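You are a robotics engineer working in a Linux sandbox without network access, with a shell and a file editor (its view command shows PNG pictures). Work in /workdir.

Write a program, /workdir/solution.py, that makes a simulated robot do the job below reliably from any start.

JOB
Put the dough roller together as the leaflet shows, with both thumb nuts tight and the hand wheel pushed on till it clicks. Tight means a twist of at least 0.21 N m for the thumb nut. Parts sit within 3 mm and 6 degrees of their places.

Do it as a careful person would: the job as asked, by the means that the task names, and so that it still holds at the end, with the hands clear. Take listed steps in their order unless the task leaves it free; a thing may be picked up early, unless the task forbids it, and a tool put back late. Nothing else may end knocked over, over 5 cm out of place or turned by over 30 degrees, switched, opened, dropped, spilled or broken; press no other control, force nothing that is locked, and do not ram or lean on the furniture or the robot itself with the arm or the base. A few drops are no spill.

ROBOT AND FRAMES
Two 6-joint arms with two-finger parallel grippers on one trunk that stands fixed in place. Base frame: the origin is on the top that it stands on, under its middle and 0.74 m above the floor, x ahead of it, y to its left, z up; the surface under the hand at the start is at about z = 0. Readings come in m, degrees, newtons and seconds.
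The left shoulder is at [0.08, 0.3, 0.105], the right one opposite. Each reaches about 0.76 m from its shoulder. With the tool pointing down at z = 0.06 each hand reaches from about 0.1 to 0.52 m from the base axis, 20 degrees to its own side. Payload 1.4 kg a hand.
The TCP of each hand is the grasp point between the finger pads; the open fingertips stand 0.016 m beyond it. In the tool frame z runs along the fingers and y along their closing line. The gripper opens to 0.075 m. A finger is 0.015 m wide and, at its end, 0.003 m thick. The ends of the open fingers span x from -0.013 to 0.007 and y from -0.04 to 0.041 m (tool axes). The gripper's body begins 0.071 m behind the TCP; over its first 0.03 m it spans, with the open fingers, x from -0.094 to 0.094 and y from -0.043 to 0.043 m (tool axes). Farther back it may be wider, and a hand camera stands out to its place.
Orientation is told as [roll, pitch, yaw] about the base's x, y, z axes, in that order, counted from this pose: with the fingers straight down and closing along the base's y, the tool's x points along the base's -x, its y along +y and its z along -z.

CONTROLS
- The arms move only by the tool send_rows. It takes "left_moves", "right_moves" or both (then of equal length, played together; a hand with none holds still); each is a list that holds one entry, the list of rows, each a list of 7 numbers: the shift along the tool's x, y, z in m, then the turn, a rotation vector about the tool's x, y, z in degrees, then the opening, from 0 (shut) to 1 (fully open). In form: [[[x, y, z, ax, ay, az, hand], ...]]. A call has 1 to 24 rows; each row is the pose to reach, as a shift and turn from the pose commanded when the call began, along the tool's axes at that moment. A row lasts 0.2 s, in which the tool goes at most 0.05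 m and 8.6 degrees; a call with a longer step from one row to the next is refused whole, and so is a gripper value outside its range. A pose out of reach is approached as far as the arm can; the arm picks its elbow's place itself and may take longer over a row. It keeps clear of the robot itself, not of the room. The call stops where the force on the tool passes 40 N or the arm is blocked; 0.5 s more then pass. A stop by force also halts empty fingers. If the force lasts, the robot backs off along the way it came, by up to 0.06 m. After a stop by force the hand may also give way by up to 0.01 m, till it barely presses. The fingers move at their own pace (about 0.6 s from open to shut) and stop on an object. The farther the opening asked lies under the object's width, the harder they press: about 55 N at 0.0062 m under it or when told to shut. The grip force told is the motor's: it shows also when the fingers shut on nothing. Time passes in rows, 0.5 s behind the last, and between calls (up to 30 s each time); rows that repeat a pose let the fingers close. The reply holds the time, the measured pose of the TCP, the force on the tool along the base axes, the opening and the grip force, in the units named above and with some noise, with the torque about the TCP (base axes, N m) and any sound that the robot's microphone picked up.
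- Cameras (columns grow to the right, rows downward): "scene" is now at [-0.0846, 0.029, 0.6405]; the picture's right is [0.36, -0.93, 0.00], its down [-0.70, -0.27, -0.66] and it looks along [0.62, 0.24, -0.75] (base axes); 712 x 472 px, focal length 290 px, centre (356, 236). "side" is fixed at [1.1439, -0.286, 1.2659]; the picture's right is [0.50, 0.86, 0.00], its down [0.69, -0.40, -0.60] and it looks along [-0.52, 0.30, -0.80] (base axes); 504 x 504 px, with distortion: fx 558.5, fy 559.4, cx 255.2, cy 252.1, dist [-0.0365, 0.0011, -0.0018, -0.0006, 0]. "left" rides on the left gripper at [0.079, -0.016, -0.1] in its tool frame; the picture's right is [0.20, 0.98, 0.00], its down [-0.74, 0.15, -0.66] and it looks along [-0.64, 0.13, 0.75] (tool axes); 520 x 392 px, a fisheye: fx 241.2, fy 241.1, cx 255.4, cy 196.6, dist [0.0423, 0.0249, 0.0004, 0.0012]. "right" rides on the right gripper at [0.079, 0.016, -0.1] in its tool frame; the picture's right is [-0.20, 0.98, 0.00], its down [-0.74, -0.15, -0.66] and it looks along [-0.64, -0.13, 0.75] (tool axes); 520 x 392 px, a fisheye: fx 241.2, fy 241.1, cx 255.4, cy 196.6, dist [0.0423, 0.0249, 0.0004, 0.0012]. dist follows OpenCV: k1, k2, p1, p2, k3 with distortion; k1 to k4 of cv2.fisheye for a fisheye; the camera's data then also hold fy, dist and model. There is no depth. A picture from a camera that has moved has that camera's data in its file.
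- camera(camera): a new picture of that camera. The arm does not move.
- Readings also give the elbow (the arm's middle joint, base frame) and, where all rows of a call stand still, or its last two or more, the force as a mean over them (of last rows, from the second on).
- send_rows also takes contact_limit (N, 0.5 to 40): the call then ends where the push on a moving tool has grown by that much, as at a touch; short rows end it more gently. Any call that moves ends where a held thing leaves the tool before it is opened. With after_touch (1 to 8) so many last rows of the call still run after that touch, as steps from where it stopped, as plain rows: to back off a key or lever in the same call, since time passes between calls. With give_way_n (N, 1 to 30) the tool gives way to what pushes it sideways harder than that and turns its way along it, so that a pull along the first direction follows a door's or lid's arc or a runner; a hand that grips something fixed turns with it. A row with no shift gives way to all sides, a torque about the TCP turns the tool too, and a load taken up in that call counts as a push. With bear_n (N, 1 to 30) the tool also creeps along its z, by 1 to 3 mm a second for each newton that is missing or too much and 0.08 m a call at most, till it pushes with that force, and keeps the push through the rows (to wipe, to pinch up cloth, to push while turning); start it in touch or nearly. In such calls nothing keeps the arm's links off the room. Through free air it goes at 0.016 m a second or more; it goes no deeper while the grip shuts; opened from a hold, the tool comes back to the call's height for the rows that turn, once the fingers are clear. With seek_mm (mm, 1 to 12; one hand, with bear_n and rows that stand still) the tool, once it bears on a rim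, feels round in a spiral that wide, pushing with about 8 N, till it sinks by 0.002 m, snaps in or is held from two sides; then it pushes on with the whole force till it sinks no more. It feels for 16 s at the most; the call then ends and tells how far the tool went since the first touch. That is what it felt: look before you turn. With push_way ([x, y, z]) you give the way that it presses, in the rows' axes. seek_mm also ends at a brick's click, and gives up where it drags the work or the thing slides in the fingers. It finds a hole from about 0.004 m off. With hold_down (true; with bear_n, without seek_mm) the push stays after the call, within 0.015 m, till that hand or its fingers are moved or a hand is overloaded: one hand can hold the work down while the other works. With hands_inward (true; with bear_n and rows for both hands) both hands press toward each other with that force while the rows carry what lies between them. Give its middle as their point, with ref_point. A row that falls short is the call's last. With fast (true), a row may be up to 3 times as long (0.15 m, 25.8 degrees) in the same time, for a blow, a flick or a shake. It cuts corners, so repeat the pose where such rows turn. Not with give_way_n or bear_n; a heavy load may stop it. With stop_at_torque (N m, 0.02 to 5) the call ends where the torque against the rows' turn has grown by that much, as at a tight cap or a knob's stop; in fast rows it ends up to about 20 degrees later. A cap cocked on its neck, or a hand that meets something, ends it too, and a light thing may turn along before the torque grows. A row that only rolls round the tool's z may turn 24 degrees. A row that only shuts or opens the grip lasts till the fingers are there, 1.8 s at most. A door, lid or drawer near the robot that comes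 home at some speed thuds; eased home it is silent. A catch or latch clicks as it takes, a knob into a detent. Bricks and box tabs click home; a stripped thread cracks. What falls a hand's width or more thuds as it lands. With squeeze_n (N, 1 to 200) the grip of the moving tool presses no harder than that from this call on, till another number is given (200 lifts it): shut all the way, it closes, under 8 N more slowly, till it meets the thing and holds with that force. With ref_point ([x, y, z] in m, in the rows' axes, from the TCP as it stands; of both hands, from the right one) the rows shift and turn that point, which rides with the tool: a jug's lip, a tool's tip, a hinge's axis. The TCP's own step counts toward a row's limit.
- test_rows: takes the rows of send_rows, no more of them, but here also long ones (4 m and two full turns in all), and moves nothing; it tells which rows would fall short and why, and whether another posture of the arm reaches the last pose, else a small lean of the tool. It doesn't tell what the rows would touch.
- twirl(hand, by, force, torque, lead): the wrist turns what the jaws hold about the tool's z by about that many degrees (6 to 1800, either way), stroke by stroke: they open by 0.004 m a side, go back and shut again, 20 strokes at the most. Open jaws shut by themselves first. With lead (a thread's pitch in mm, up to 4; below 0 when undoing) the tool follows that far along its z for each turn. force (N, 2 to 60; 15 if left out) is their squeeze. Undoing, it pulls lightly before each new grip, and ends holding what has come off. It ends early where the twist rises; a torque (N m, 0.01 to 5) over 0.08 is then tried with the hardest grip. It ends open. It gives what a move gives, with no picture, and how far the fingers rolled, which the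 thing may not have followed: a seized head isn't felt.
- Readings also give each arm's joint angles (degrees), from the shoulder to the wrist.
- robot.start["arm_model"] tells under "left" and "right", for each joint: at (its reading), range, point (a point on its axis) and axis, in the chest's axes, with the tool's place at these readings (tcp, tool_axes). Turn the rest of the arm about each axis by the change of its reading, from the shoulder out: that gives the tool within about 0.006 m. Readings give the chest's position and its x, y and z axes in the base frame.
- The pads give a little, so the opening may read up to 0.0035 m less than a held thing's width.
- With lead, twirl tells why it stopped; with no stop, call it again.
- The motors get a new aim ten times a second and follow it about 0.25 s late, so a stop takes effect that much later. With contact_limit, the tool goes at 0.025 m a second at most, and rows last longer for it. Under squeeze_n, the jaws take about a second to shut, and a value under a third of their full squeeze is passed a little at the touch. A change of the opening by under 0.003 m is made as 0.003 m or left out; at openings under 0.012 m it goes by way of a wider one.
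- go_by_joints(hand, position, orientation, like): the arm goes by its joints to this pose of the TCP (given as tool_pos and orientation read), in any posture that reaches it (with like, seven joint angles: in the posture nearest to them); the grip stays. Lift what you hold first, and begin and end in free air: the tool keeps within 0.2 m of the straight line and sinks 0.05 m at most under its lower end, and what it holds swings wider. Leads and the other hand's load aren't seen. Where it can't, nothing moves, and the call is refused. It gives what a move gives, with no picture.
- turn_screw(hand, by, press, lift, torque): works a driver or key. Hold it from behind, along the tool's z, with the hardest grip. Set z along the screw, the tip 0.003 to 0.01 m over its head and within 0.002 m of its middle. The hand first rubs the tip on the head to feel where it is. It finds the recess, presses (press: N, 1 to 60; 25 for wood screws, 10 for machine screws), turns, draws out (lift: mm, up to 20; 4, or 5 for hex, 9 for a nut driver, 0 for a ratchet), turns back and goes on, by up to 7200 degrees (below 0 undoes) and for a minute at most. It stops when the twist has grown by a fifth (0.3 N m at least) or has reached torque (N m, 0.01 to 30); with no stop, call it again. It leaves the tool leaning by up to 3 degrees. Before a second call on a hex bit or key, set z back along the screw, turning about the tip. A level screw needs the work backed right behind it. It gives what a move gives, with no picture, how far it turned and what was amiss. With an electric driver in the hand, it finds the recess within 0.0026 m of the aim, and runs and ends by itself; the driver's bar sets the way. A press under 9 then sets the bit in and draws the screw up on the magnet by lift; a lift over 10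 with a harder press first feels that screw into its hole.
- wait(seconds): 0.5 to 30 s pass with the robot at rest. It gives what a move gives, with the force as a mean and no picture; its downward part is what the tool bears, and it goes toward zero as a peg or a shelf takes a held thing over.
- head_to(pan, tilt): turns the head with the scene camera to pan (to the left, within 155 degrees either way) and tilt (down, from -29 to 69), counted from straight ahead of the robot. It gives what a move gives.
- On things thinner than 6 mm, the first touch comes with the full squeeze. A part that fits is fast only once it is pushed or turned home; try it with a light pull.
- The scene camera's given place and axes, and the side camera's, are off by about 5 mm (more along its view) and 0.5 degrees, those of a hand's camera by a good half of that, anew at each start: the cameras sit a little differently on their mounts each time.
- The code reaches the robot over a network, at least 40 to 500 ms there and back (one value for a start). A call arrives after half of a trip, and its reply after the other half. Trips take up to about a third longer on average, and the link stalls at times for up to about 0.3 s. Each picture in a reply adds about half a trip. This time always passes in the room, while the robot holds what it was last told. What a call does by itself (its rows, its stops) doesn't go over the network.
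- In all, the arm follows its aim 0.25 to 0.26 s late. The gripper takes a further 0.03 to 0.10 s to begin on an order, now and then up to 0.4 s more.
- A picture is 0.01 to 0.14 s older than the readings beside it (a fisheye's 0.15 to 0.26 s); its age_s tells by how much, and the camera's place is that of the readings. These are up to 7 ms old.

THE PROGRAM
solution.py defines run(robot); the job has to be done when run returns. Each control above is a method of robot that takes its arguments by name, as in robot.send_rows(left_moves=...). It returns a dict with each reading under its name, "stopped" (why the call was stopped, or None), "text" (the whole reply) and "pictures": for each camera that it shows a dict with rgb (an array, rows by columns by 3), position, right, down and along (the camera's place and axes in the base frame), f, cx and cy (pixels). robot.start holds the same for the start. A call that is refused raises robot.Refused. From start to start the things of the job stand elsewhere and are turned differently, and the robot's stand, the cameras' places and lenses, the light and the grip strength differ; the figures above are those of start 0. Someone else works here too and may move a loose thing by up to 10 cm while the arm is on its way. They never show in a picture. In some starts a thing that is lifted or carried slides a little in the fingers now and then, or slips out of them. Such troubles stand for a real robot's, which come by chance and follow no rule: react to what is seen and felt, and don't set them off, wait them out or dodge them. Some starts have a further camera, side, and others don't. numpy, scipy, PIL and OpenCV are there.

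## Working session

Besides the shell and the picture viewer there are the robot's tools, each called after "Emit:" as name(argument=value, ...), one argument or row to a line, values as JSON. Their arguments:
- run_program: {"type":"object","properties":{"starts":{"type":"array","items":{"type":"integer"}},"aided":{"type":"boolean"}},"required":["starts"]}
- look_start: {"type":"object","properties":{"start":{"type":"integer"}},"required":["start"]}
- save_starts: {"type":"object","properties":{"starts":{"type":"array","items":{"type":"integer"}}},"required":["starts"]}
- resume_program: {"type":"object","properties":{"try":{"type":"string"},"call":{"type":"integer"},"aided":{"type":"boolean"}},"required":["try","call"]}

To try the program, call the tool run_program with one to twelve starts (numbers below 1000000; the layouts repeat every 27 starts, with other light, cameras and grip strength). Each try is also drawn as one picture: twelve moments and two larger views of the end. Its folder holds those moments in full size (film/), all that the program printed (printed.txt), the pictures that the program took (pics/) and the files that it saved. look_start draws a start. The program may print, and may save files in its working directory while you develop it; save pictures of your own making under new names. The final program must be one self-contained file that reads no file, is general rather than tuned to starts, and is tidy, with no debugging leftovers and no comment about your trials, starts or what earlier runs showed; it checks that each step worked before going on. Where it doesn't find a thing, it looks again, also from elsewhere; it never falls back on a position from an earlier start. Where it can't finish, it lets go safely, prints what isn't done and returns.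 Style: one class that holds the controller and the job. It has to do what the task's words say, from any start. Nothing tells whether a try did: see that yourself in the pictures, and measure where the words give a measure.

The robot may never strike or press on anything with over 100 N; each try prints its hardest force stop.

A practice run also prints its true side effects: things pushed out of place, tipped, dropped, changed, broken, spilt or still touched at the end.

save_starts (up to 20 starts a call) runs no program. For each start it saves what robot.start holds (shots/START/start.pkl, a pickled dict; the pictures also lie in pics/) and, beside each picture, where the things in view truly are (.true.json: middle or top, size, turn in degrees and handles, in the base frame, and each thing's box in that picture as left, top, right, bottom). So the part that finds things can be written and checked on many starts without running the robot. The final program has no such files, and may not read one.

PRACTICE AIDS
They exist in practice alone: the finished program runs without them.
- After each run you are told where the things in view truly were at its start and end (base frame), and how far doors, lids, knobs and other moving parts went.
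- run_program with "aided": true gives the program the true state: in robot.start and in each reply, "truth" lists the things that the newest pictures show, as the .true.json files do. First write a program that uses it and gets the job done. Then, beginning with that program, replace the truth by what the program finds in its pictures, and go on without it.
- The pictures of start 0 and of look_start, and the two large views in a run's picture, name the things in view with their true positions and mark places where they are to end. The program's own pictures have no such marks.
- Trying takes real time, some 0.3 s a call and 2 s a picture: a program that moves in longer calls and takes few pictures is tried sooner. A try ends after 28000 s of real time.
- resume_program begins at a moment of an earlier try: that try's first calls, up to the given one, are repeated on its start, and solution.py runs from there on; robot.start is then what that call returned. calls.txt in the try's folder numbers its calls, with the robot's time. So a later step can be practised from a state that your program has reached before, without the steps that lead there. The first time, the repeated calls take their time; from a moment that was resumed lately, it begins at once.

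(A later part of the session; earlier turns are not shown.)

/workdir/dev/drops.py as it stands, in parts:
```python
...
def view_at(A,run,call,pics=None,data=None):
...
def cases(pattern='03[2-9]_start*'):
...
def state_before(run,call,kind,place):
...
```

View /workdir/tmp/m.png

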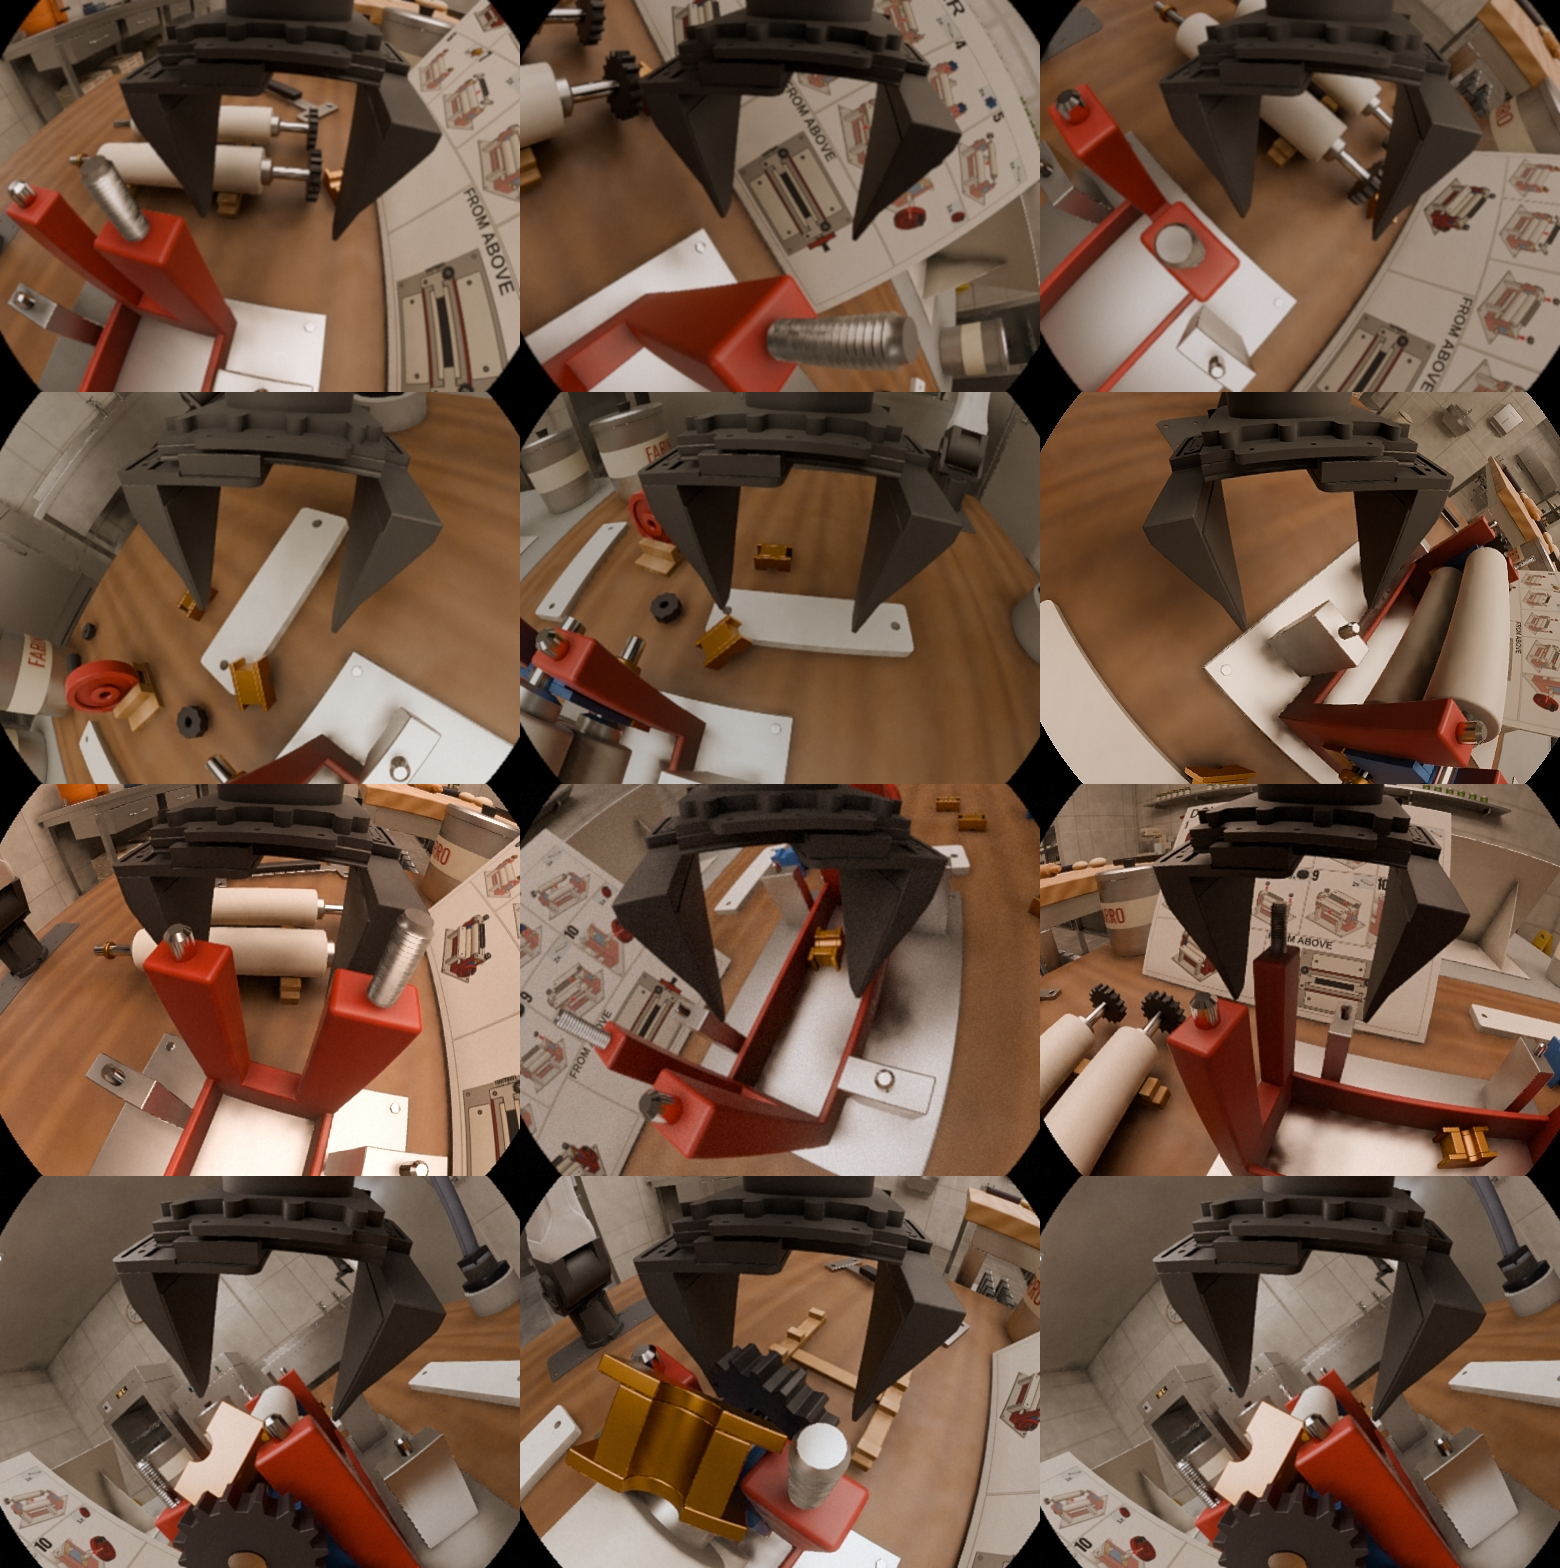

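```bash
cd /workdir
sed -n '1,/^def fit/p' src/d_vision.py; cat src/b_shape.py
```

```text
# ---------------------------------------------------------------- pictures

def ramp(value, zero, one):
    return np.clip((value - zero) / (one - zero), 0, 1)


def view_of(picture):
    """A picture made ready for fitting: its lens, its colours, and where it is usable."""
    rgb = picture["rgb"].astype(np.float32)
    axes = np.array([picture["right"], picture["down"], picture["along"]], float).T
    view = Record(pose=pose(rot(rotvec(axes)), picture["position"]), fisheye=picture.get("model") == "fisheye",
                  focal=np.array([picture["f"], picture.get("fy", picture["f"])]),
                  centre=np.array([picture["cx"], picture["cy"]]), dist=picture.get("dist"), rgb=picture["rgb"],
                  sees=lambda P: P[:, 2] > 0.02)
    view.colour = cv2.GaussianBlur(rgb @ np.float32([[1 / 3, 1.2, 0.5], [1 / 3, -1.2, 0.5], [1 / 3, 0, -1]]), (0, 0), 0.6)
    view.free = np.zeros(rgb.shape[:2], np.uint8)
    view.free[2:-2, 2:-2] = 1
    if view.fisheye:
        view.free[norm(np.indices(rgb.shape[:2]).T - view.centre[::-1], axis=-1).T > 285] = 0
    view.whole = view.free.copy()
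    return view


def tints_of(view):
    """For each tint, how much each pixel looks like it rather than like the wooden table."""
    rgb, usable = view.rgb.astype(np.float32), view.free > 0
    r, g, b = np.moveaxis(np.log(cv2.GaussianBlur(rgb, (0, 0), 0.8) + 25), -1, 0)
    light, red, yellow = (r + g + b) / 3, 1.6 * (r - g), 1.2 * ((r + g) / 2 - b)
    grey = usable & (np.abs(red) < 0.22) & (np.abs(yellow) < 0.25) & (light > 4.0)
    if grey.sum() > 500:
        red, yellow = red - np.percentile(red[grey], 20), yellow - np.percentile(yellow[grey], 15)
    wood = np.float32(usable & (light > 4.3) & (red > 0.15) & (red < 0.75) & (yellow > 0.17) & (yellow < 1.6 * red) & (yellow > 0.8 * red))
    wide = [cv2.GaussianBlur(cv2.resize(wood * a, None, fx=0.25, fy=0.25, interpolation=cv2.INTER_AREA), (0, 0), 5)
            + 0.01 * np.median(a[wood > 0] if wood.any() else a) for a in (light, red, yellow, 1 + 0 * light)]
    table = [cv2.resize(a / wide[3], rgb.shape[1::-1]) for a in wide[:3]]
    light, hue = light - table[0], (red + yellow) / np.maximum(table[1] + table[2], 0.3)
    tints = np.zeros((6,) + rgb.shape[:2], np.float32)
    tints[WHITE] = ramp(hue, 0.65, 0.35) * ramp(yellow, -0.25, -0.15) * ramp(light, -0.2, 0.1)
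    tints[RED] = ramp(red - table[1], 0.1, 0.35) * ramp(red - yellow, 0.05, 0.2)
    tints[BLUE] = ramp(yellow, -0.05, -0.2)
    tints[BLACK] = ramp(hue + 0.5 * np.minimum(light + 0.2, 0), 0.7, 0.4) * ramp(yellow, -0.25, -0.1) * ramp(light, 0.15, -0.15)
    shine = ramp(light, 0.08, 0.22) * ramp(hue + light, 0.55, 0.8)
    tints[BRASS] = np.maximum(ramp(yellow - table[2], 0.12, 0.3), shine) * ramp(hue, 0.15, 0.35) * ramp(red - yellow, 0.3, 0.15)
    return tints


def project(view, P):
    """Pixels of points in the camera's frame."""
    if not view.fisheye:
        return P[..., :2] / np.maximum(P[..., 2:], 1e-3) * view.focal + view.centre
    off = np.hypot(P[..., 0], P[..., 1]) + 1e-12
    angle = np.minimum(np.arctan2(off, P[..., 2]), 1.4)
    bent = angle * np.polyval([*view.dist[::-1], 1], angle * angle)
    return P[..., :2] * (bent / off)[..., None] * view.focal + view.centre


def sample(image, pixels):
    flat = pixels.astype(np.float32).reshape(len(pixels), -1, 2)
    return cv2.remap(image, flat, None, cv2.INTER_LINEAR).reshape(pixels.shape[:-1] + image.shape[2:])


def read(view, T, P):
    """The colours along a band of points on a thing at T (base frame), its mean tints, and whether all of it is seen."""
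    pixels = project(view, apply(inv(view.pose) @ T, P))
    return Record(colour=sample(view.colour, pixels).mean(1), tints=[sample(t, pixels).mean() for t in view.tints],
                  seen=sample(view.free, pixels).min() > 0)


def finger_lines(side, width):
    return (FINGERS + np.array([[Y], [-Y]]) * width / 2) * [1, side, 1]


def hide(view, P, border=2):
    """Marks the picture as unusable within the hull of these points (camera frame)."""
    hull = cv2.convexHull(np.int32(np.clip(project(view, P), -5000, 5000).round()))
    cv2.fillPoly(view.free, [hull], 0)
    cv2.polylines(view.free, [hull], True, 0, 2 * border)


def hide_hand(view, side, width, mount):
    share = np.linspace(0, 1, 5)[:, None, None]
    body = np.array([[8, -62, -68], [8, 0, -68], [8, 62, -68], [8, 62, -110], [8, -62, -110]]) / 1e3
    roots = [line[0] + np.array([[6, 0, 0], [-90, 0, 0], [6, -line[0, 1] * 1e3, 0], [-90, -line[0, 1] * 1e3, 0]]) / 1e3
             for line in finger_lines(side, width)]
    for corners in (*finger_lines(side, width), body, *roots):
        hide(view, apply(inv(mount), (corners * share + np.roll(corners, 1, 0) * (1 - share)).reshape(-1, 3)))


def hide_balls(view, balls):
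    """Marks the picture as unusable behind these balls (base frame)."""
    P = apply(inv(view.pose), balls[:, :3])
    for pixel, depth, radius in zip(project(view, P), P[:, 2], balls[:, 3]):
        if depth > 0.1 and norm(pixel) < 3000:
            cv2.circle(view.free, tuple(map(int, pixel)), int(1.15 * view.focal[0] * radius / depth + 4), 0, -1)


def past_fingers(P, eye, width):
    """Which points (tool frame) the hand's camera sees beside or before the fingers."""
    seen = P[:, 2] > -0.06
    for axis, level in ((0, 0.007), (1, width / 2), (1, -width / 2)):
        share = (level - eye[axis]) / (P[:, axis] - eye[axis] + 1e-12)
        x, y, z = (eye + share[:, None] * (P - eye)).T * 1e3
        thick = np.interp(-z, [-15, 12, 50], [3, 8, 24])
        inside = (z < 16) & (x < 7.5) & (x > np.interp(-z, [-16, 2, 33, 68], [-6, -22, -48, -82]))
        inside &= (np.abs(y) > 500 * width - 0.8) & (np.abs(y) < 500 * width + thick + 1)
        seen &= ~(inside & (share > 0) & (share < 1.004))
    return seen


def finger_edges(side, width):
    """Points on the fingers' outlines: place, tangent and weight, as edges_in gives them."""
    P, tangent = [], []
    for line, (k, count) in product(finger_lines(side, width), ((0, 5), (1, 20), (2, 10), (4, 14), (5, 10))):
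        P.append(line[k] + np.linspace(0.1, 0.9, count)[:, None] * (line[k + 1] - line[k]))
        tangent.append(np.tile(0.002 * unit(line[k + 1] - line[k]), (count, 1)))
    return np.vstack(P), np.vstack(tangent), np.ones(sum(map(len, P)))


def find_mount(view, side, width):
    """Where the hand's camera sits in the tool frame, from the fingers that it sees."""
    nominal = inv(np.diag([1, side, 1, 1]) @ MOUNT @ np.diag([side, 1, 1, 1]))
    edges = P, tangent, _ = finger_edges(side, width)
    pixels = project(view, apply(nominal, P))
    normals = unit(project(view, apply(nominal, P + 0.01 * tangent)) - pixels)[:, ::-1] * [1, -1]
    middles = pixels.reshape(2, -1, 2).mean(1).repeat(len(P) // 2, 0)
    normals *= np.sign(((pixels - middles) * normals).sum(1))[:, None]
    shifts = np.array(list(product(np.arange(-0.012, 0.0121, 0.0015), repeat=3)))
    pixels = project(view, apply(nominal, P + shifts[:, None]))
    light = np.log(cv2.GaussianBlur(view.colour[..., 0], (0, 0), 1.0) + 15)
    contrast = np.clip(sample(light, pixels + 2 * normals) - sample(light, pixels - 2 * normals), -0.3, 0.3).mean(1)
    found = align(view, edges, nominal @ shift(shifts[contrast.argmax()]), nominal, variance(3, 3, 3, 0.2, 0.2, 0.2), (3, 2, 2, 1.5))
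    return inv(found.pose)


def edges_in(view, shape, T, others=()):
    """The visible edge points of a shape at pose T; `others` are (shape, pose) that may hide them. Camera frame."""
    index, P, _ = seen_edges(shape, inv(T)[:3, 3])
    rays = apply(T, P)
    keep = np.flatnonzero((sample(view.free, project(view, rays)) > 0) & view.sees(rays)) if len(P) else index
    for other, where in others:
        back = inv(where)
        keep = keep[ray_hits(other, back[:3, 3], rays[keep] @ back[:3, :3].T).min(1) > 0.997]
    return P[keep], (shape.tangent * shape.step)[index[keep]], shape.weight[index[keep]]


def match(view, pixels, normals, reach):
    """The offset along each normal to the likeliest edge in the picture, and how clear that edge is."""
    step = 0.5 if reach < 4 else 1.0
    across = np.arange(-reach - 1.5 * step - 0.5, reach + 1.5 * step + 0.51, step)
    along = np.multiply.outer([-1.0, 0, 1], normals[:, ::-1] * [1, -1]).swapaxes(0, 1)
    strip = sample(view.colour, pixels[:, None, None] + across[:, None, None] * normals[:, None, None] + along[:, None]).mean(2)
    k = round(1 / step)
    slope = norm(strip[:, k:] - strip[:, :-k], axis=-1) / (strip[..., 0].mean(1, keepdims=True) + 25)
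    across = (across[k:] + across[:-k]) / 2
    peak = (slope[:, 1:-1] >= slope[:, 2:]) & (slope[:, 1:-1] > slope[:, :-2])
    best = (peak * np.sqrt(np.minimum(slope[:, 1:-1], 0.2)) * np.exp(-(across[1:-1] / reach) ** 2)).argmax(1) + 1
    rows = np.arange(len(best))
    a, b, c = (slope[rows, best + k] for k in (-1, 0, 1))
    offset = across[best] + step * np.clip(0.5 * (a - c) / (a - 2 * b + c - 1e-9), -0.5, 0.5)
    return offset, ramp(b, 0.015, 0.075) * peak[rows, best - 1] * (sample(view.free, pixels + offset[:, None] * normals) > 0)


def align(view, edges, T, prior, spread, reaches, slack=0.0):
    """Moves pose T till the edge points lie on the picture's edges. `spread` is the prior's covariance.

    A seventh unknown lets the outline swell by a fraction of a pixel, as blur makes it do."""
    P, tangent, weight = edges
    if len(P) < 8:
        return Record(pose=T, quality=0.0, support=0.0, information=np.zeros((6, 6)))
    stiffness = np.eye(7) / 0.2 ** 2
    stiffness[:6, :6] = np.linalg.inv(spread)
    for reach in reaches:
        Q = apply(T, P)
        pixels = project(view, Q)
        run = (project(view, Q + 0.01 * tangent @ T[:3, :3].T) - pixels) * 100
        normals = unit(run)[:, ::-1] * [1, -1]
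        loose = np.hypot(1, slack * view.focal[0] / norm(Q, axis=1, keepdims=True))
        offset, clear = match(view, pixels, normals * loose, reach)
        share = weight * np.minimum(1, norm(run, axis=1) / 2)
        slope = np.stack([((project(view, Q + 1e-5 * e) - pixels) * normals).sum(1) * 1e5 for e in T[:3, :3].T], 1) / loose
        swell = (slope * (P - P.mean(0))).sum(1)
        J = np.column_stack([slope, np.cross(P, slope), unit(swell) * np.sqrt(len(P))])
        back, d = np.r_[gap(np.eye(4), inv(T) @ prior), 0], np.zeros(7)
        for scale in (0.6, 0.6, 0.25, 0.25, 0.25):
            trust = share * clear / (1 + ((offset - J @ d) / max(0.5, reach * scale)) ** 2) ** 2
            H = (J.T * trust) @ J
            d = np.linalg.solve(H + stiffness, J.T @ (trust * offset) + stiffness @ back)
        T = T @ twist(d[:6])
    support = (share * clear * (np.abs(offset - J @ d) < 0.8)).sum()
    return Record(pose=T, quality=support / share.sum(), support=support,
                  information=H[:6, :6] - np.outer(H[6, :6], H[6, :6]) / (H[6, 6] + stiffness[6, 6]))


def fit(view, shape, T, spread, others=(), prior=None, wide=False):
# ---------------------------------------------------------------- solids and their edges

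PLAIN, WHITE, RED, BLUE, BLACK, BRASS = range(6)


def box(x0, x1, y0, y1, z0, z1, tint=PLAIN, fillet=0.0, weight=1.0):
    a, b = np.array([x0, y0, z0]) / 1e3, np.array([x1, y1, z1]) / 1e3
    return Record(mid=(a + b) / 2, half=np.abs(b - a) / 2, axis=None, tint=tint, fillet=fillet / 1e3,
                  weight=weight, cut=False)


def rod(axis, u, v, radius, low, high, tint=PLAIN, weight=1.0, cut=False):
    """A cylinder along a coordinate axis; u and v are its other two coordinates."""
    return Record(mid=np.insert([u / 1e3, v / 1e3], axis, (low + high) / 2e3),
                  half=np.insert([radius / 1e3] * 2, axis, abs(high - low) / 2e3),
                  axis=axis, tint=tint, fillet=0.0, weight=weight, cut=cut)


def clearance(solid, P):
    """Signed distance of points from a solid."""
    d = [np.abs(P[..., k] - solid.mid[k]) for k in range(3)]
    if solid.axis is None:
        d = np.array([a - half for a, half in zip(d, solid.half)])
    else:
        k, i, j = solid.axis, (solid.axis + 1) % 3, (solid.axis + 2) % 3
        d = np.array([d[k] - solid.half[k], np.hypot(d[i], d[j]) - solid.half[i]])
    return norm(np.maximum(d, 0), axis=0) + np.minimum(d.max(0), 0)


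def distance(shape, P):
    d = np.min([clearance(s, P) for s in shape.solids], 0)
    for s in shape.cuts:
        d = np.maximum(d, -clearance(s, P))
    return d


def edge_samples(solid, step):
    """Rows of place, tangent, the two faces' normals, rounding radius, flank (of a rod) and weight."""
    mid, half, fillet, rows = solid.mid, solid.half, solid.fillet, []

    def spread(length):
        count = max(2, round(length / step))
        return (2 * np.arange(count)[:, None] + 1) / count - 1

    def add(P, tangent, first, second, radius, flank):
        rows.append(np.hstack([np.broadcast_to(a, (len(P), np.shape(a)[-1]))
                               for a in (P, tangent, first, second, [radius, flank, solid.weight])]))

    for k in range(3) if solid.axis is None else [solid.axis]:
        e, u, v = np.roll(AXES, -k, 0)
        along = mid + spread(2 * half[k]) * (half[k] - fillet) * e
        for a in (-1, 1):
            if solid.axis is None:
                for b in (-1, 1):
                    add(along + (a * u + b * v) * (half - fillet), e, a * u, b * v, fillet, 0)
                continue
            radius = half @ u
            angle = np.pi * spread(max(2 * np.pi * radius, 10 * step))
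            out = np.cos(angle) * u + np.sin(angle) * v
            add(mid + a * half * e + radius * out, np.cross(e, out), a * e, -out if solid.cut else out, 0, 0)
            if not solid.cut:
                add(along, e, u, v, radius, a)
    return np.vstack(rows)


def shape_of(parts, step=0.002):
    """A model: its solids, and points on the edges that remain when they are joined."""
    shape = Record(solids=[s for s in parts if not s.cut], cuts=[s for s in parts if s.cut], slack=0.0, outlines={})
    rows = np.vstack([edge_samples(s, step) for s in parts if s.weight])
    first, second, radius, flank = rows[:, 6:9], rows[:, 9:12], rows[:, 12:13], rows[:, 13]
    corner = rows[:, :3] + radius * (first + second)
    filled = [distance(shape, corner + 1.5e-4 * (a * first + b * second)) < 0 for a, b in product((-1, 1), repeat=2)]
    rows = rows[(flank != 0) | filled[0] & (np.sum(filled, 0) % 2 == 1)]
    shape.P, shape.tangent, shape.first, shape.second = (rows[:, k:k + 3] for k in (0, 3, 6, 9))
    shape.radius, shape.flank, shape.weight, shape.step = *rows[:, 12:].T, np.full((len(rows), 1), step)
    shape.mid = np.array([s.mid for s in shape.solids])
    shape.half = np.array([s.half - 0.4 * s.fillet - 1e-4 for s in shape.solids])
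    shape.round = np.array([(np.arange(3) != s.axis) & (s.axis is not None) for s in shape.solids])
    shape.tint = np.array([s.tint for s in shape.solids])
    low, high = (shape.mid - shape.half).min(0), (shape.mid + shape.half).max(0)
    shape.centre, shape.extent = (low + high) / 2, (high - low) / 2
    return shape


def joined(shape, part, place):
    """How a model looks with a part added at a place. Its edges have some slack, since parts have play."""
    moved = vars(part) | {"P": part.P + place, "mid": part.mid + place}
    rows = {name: np.concatenate([vars(shape)[name], moved[name]])
            for name in ("P", "tangent", "first", "second", "radius", "flank", "weight", "step", "mid", "half", "round", "tint")}
    return Record(**vars(shape) | rows | {"slack": 0.0005, "outlines": {}})


def ray_hits(shape, eye, rays):
    """How far along each ray (in its own length) it enters each solid; inf where it misses."""
    start, rays = eye - shape.mid, np.where(np.abs(rays) < 1e-9, 1e-9, rays)
    near, far = -np.inf, np.inf
    for k in range(3):
        middle, width = -start[:, k] / rays[:, k:k + 1], shape.half[:, k] / np.abs(rays[:, k:k + 1])
        near, far = np.maximum(near, middle - width), np.minimum(far, middle + width)
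    rods = shape.round.any(1)
    if rods.any():
        plane, start = shape.round[rods], start[rods]
        a, b = rays ** 2 @ plane.T, rays @ (start * plane).T
        square = b * b - a * ((start ** 2 * plane).sum(1) - (shape.half[rods] * plane).max(1) ** 2)
        root = np.sqrt(np.maximum(square, 0))
        near[:, rods] = np.where(square > 0, np.maximum(near[:, rods], (-b - root) / a), np.inf)
        far[:, rods] = np.minimum(far[:, rods], (root - b) / a)
    return np.where((near < far) & (far > 0), near, np.inf)


def seen_edges(shape, eye):
    """The edge points that the shape itself doesn't hide: index, place, outward direction."""
    sight = shape.P - eye
    faces = (shape.first * sight).sum(1) < 0, (shape.second * sight).sum(1) < 0
    out, ridge = unit(np.cross(shape.tangent, sight)), unit(shape.first + shape.second)
    out *= np.where(shape.flank != 0, shape.flank, np.sign((out * ridge).sum(1) + 1e-12))[:, None]
    rim = (faces[0] != faces[1]) | (shape.flank != 0)
    square = sight - shape.tangent * (sight * shape.tangent).sum(1, keepdims=True)
    near = np.minimum(shape.radius / norm(square, axis=1), 1)[:, None]
    P = shape.P + shape.radius[:, None] * np.where(rim[:, None], np.sqrt(1 - near ** 2) * out - near * unit(square), ridge)
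    index = np.flatnonzero(faces[0] | rim)
    rays = P[index] - eye
    index = index[ray_hits(shape, eye, rays).min(1) > 1 - 6e-4 / norm(rays, axis=1)]
    return index, P[index], out[index]


def outline(shape, eye, count=80):
    """Points where a coloured solid ends, seen from about there: place, outward direction, tint."""
    direction, level = np.round(4 * unit(eye - shape.centre)), round(2 * np.log2(norm(eye - shape.centre)))
    key = (*direction, level)
    if key not in shape.outlines:
        eye = shape.centre + unit(direction + 0.01) * 2 ** (level / 2)
        index, P, out = seen_edges(shape, eye)
        hits = [ray_hits(shape, eye, P + way * 0.002 * out - eye) for way in (-1, 1)]
        inner, outer = (np.where(np.isfinite(h.min(1)), shape.tint[h.argmin(1)], PLAIN) for h in hits)
        share = norm(np.cross(shape.tangent[index], unit(P - eye)), axis=1) * (inner != PLAIN) * (inner != outer)
        share = share / np.sqrt(np.bincount(inner, share)[inner] + 1e-9)
        pick = np.searchsorted(np.cumsum(share), (np.arange(count) + 0.5) / count * share.sum())
        shape.outlines[key] = np.column_stack([P, out, inner])[pick] if len(P) else np.zeros((count, 7))
    return shape.outlines[key]
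```

```bash
cd /workdir; wc -l src/*
```

```text
   153 src/a_geom.py
   142 src/b_shape.py
    90 src/c_models.py
   323 src/d_vision.py
   147 src/e_hand.py
   313 src/f_control.py
   264 src/g_job.py
   445 src/h_work.py
  1877 total
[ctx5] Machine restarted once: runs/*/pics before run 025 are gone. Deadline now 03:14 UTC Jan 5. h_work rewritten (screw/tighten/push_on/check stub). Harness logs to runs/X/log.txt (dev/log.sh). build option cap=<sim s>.
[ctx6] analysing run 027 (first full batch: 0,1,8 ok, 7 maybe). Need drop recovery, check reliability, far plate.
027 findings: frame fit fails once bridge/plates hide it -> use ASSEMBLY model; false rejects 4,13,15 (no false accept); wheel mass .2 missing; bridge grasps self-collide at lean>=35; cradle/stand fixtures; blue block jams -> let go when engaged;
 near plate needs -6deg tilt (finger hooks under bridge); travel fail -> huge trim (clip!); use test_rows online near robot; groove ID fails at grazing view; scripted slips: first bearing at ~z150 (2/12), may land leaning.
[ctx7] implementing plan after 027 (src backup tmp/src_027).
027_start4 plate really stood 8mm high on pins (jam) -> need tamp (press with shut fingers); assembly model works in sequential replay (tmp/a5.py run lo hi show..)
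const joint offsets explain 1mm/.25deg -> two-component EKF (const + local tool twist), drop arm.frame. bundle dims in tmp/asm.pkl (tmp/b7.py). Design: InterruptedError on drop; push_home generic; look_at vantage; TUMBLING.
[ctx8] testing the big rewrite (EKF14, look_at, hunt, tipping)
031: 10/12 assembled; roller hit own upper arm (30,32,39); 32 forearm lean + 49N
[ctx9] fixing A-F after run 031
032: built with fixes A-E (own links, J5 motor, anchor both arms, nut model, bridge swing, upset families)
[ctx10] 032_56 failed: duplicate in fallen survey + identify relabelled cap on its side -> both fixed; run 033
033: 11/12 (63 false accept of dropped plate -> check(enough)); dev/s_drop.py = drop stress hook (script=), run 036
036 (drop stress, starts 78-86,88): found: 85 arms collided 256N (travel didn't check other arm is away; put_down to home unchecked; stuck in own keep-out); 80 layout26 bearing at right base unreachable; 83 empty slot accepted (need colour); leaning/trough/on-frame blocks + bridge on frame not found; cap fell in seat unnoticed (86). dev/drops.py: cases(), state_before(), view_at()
```

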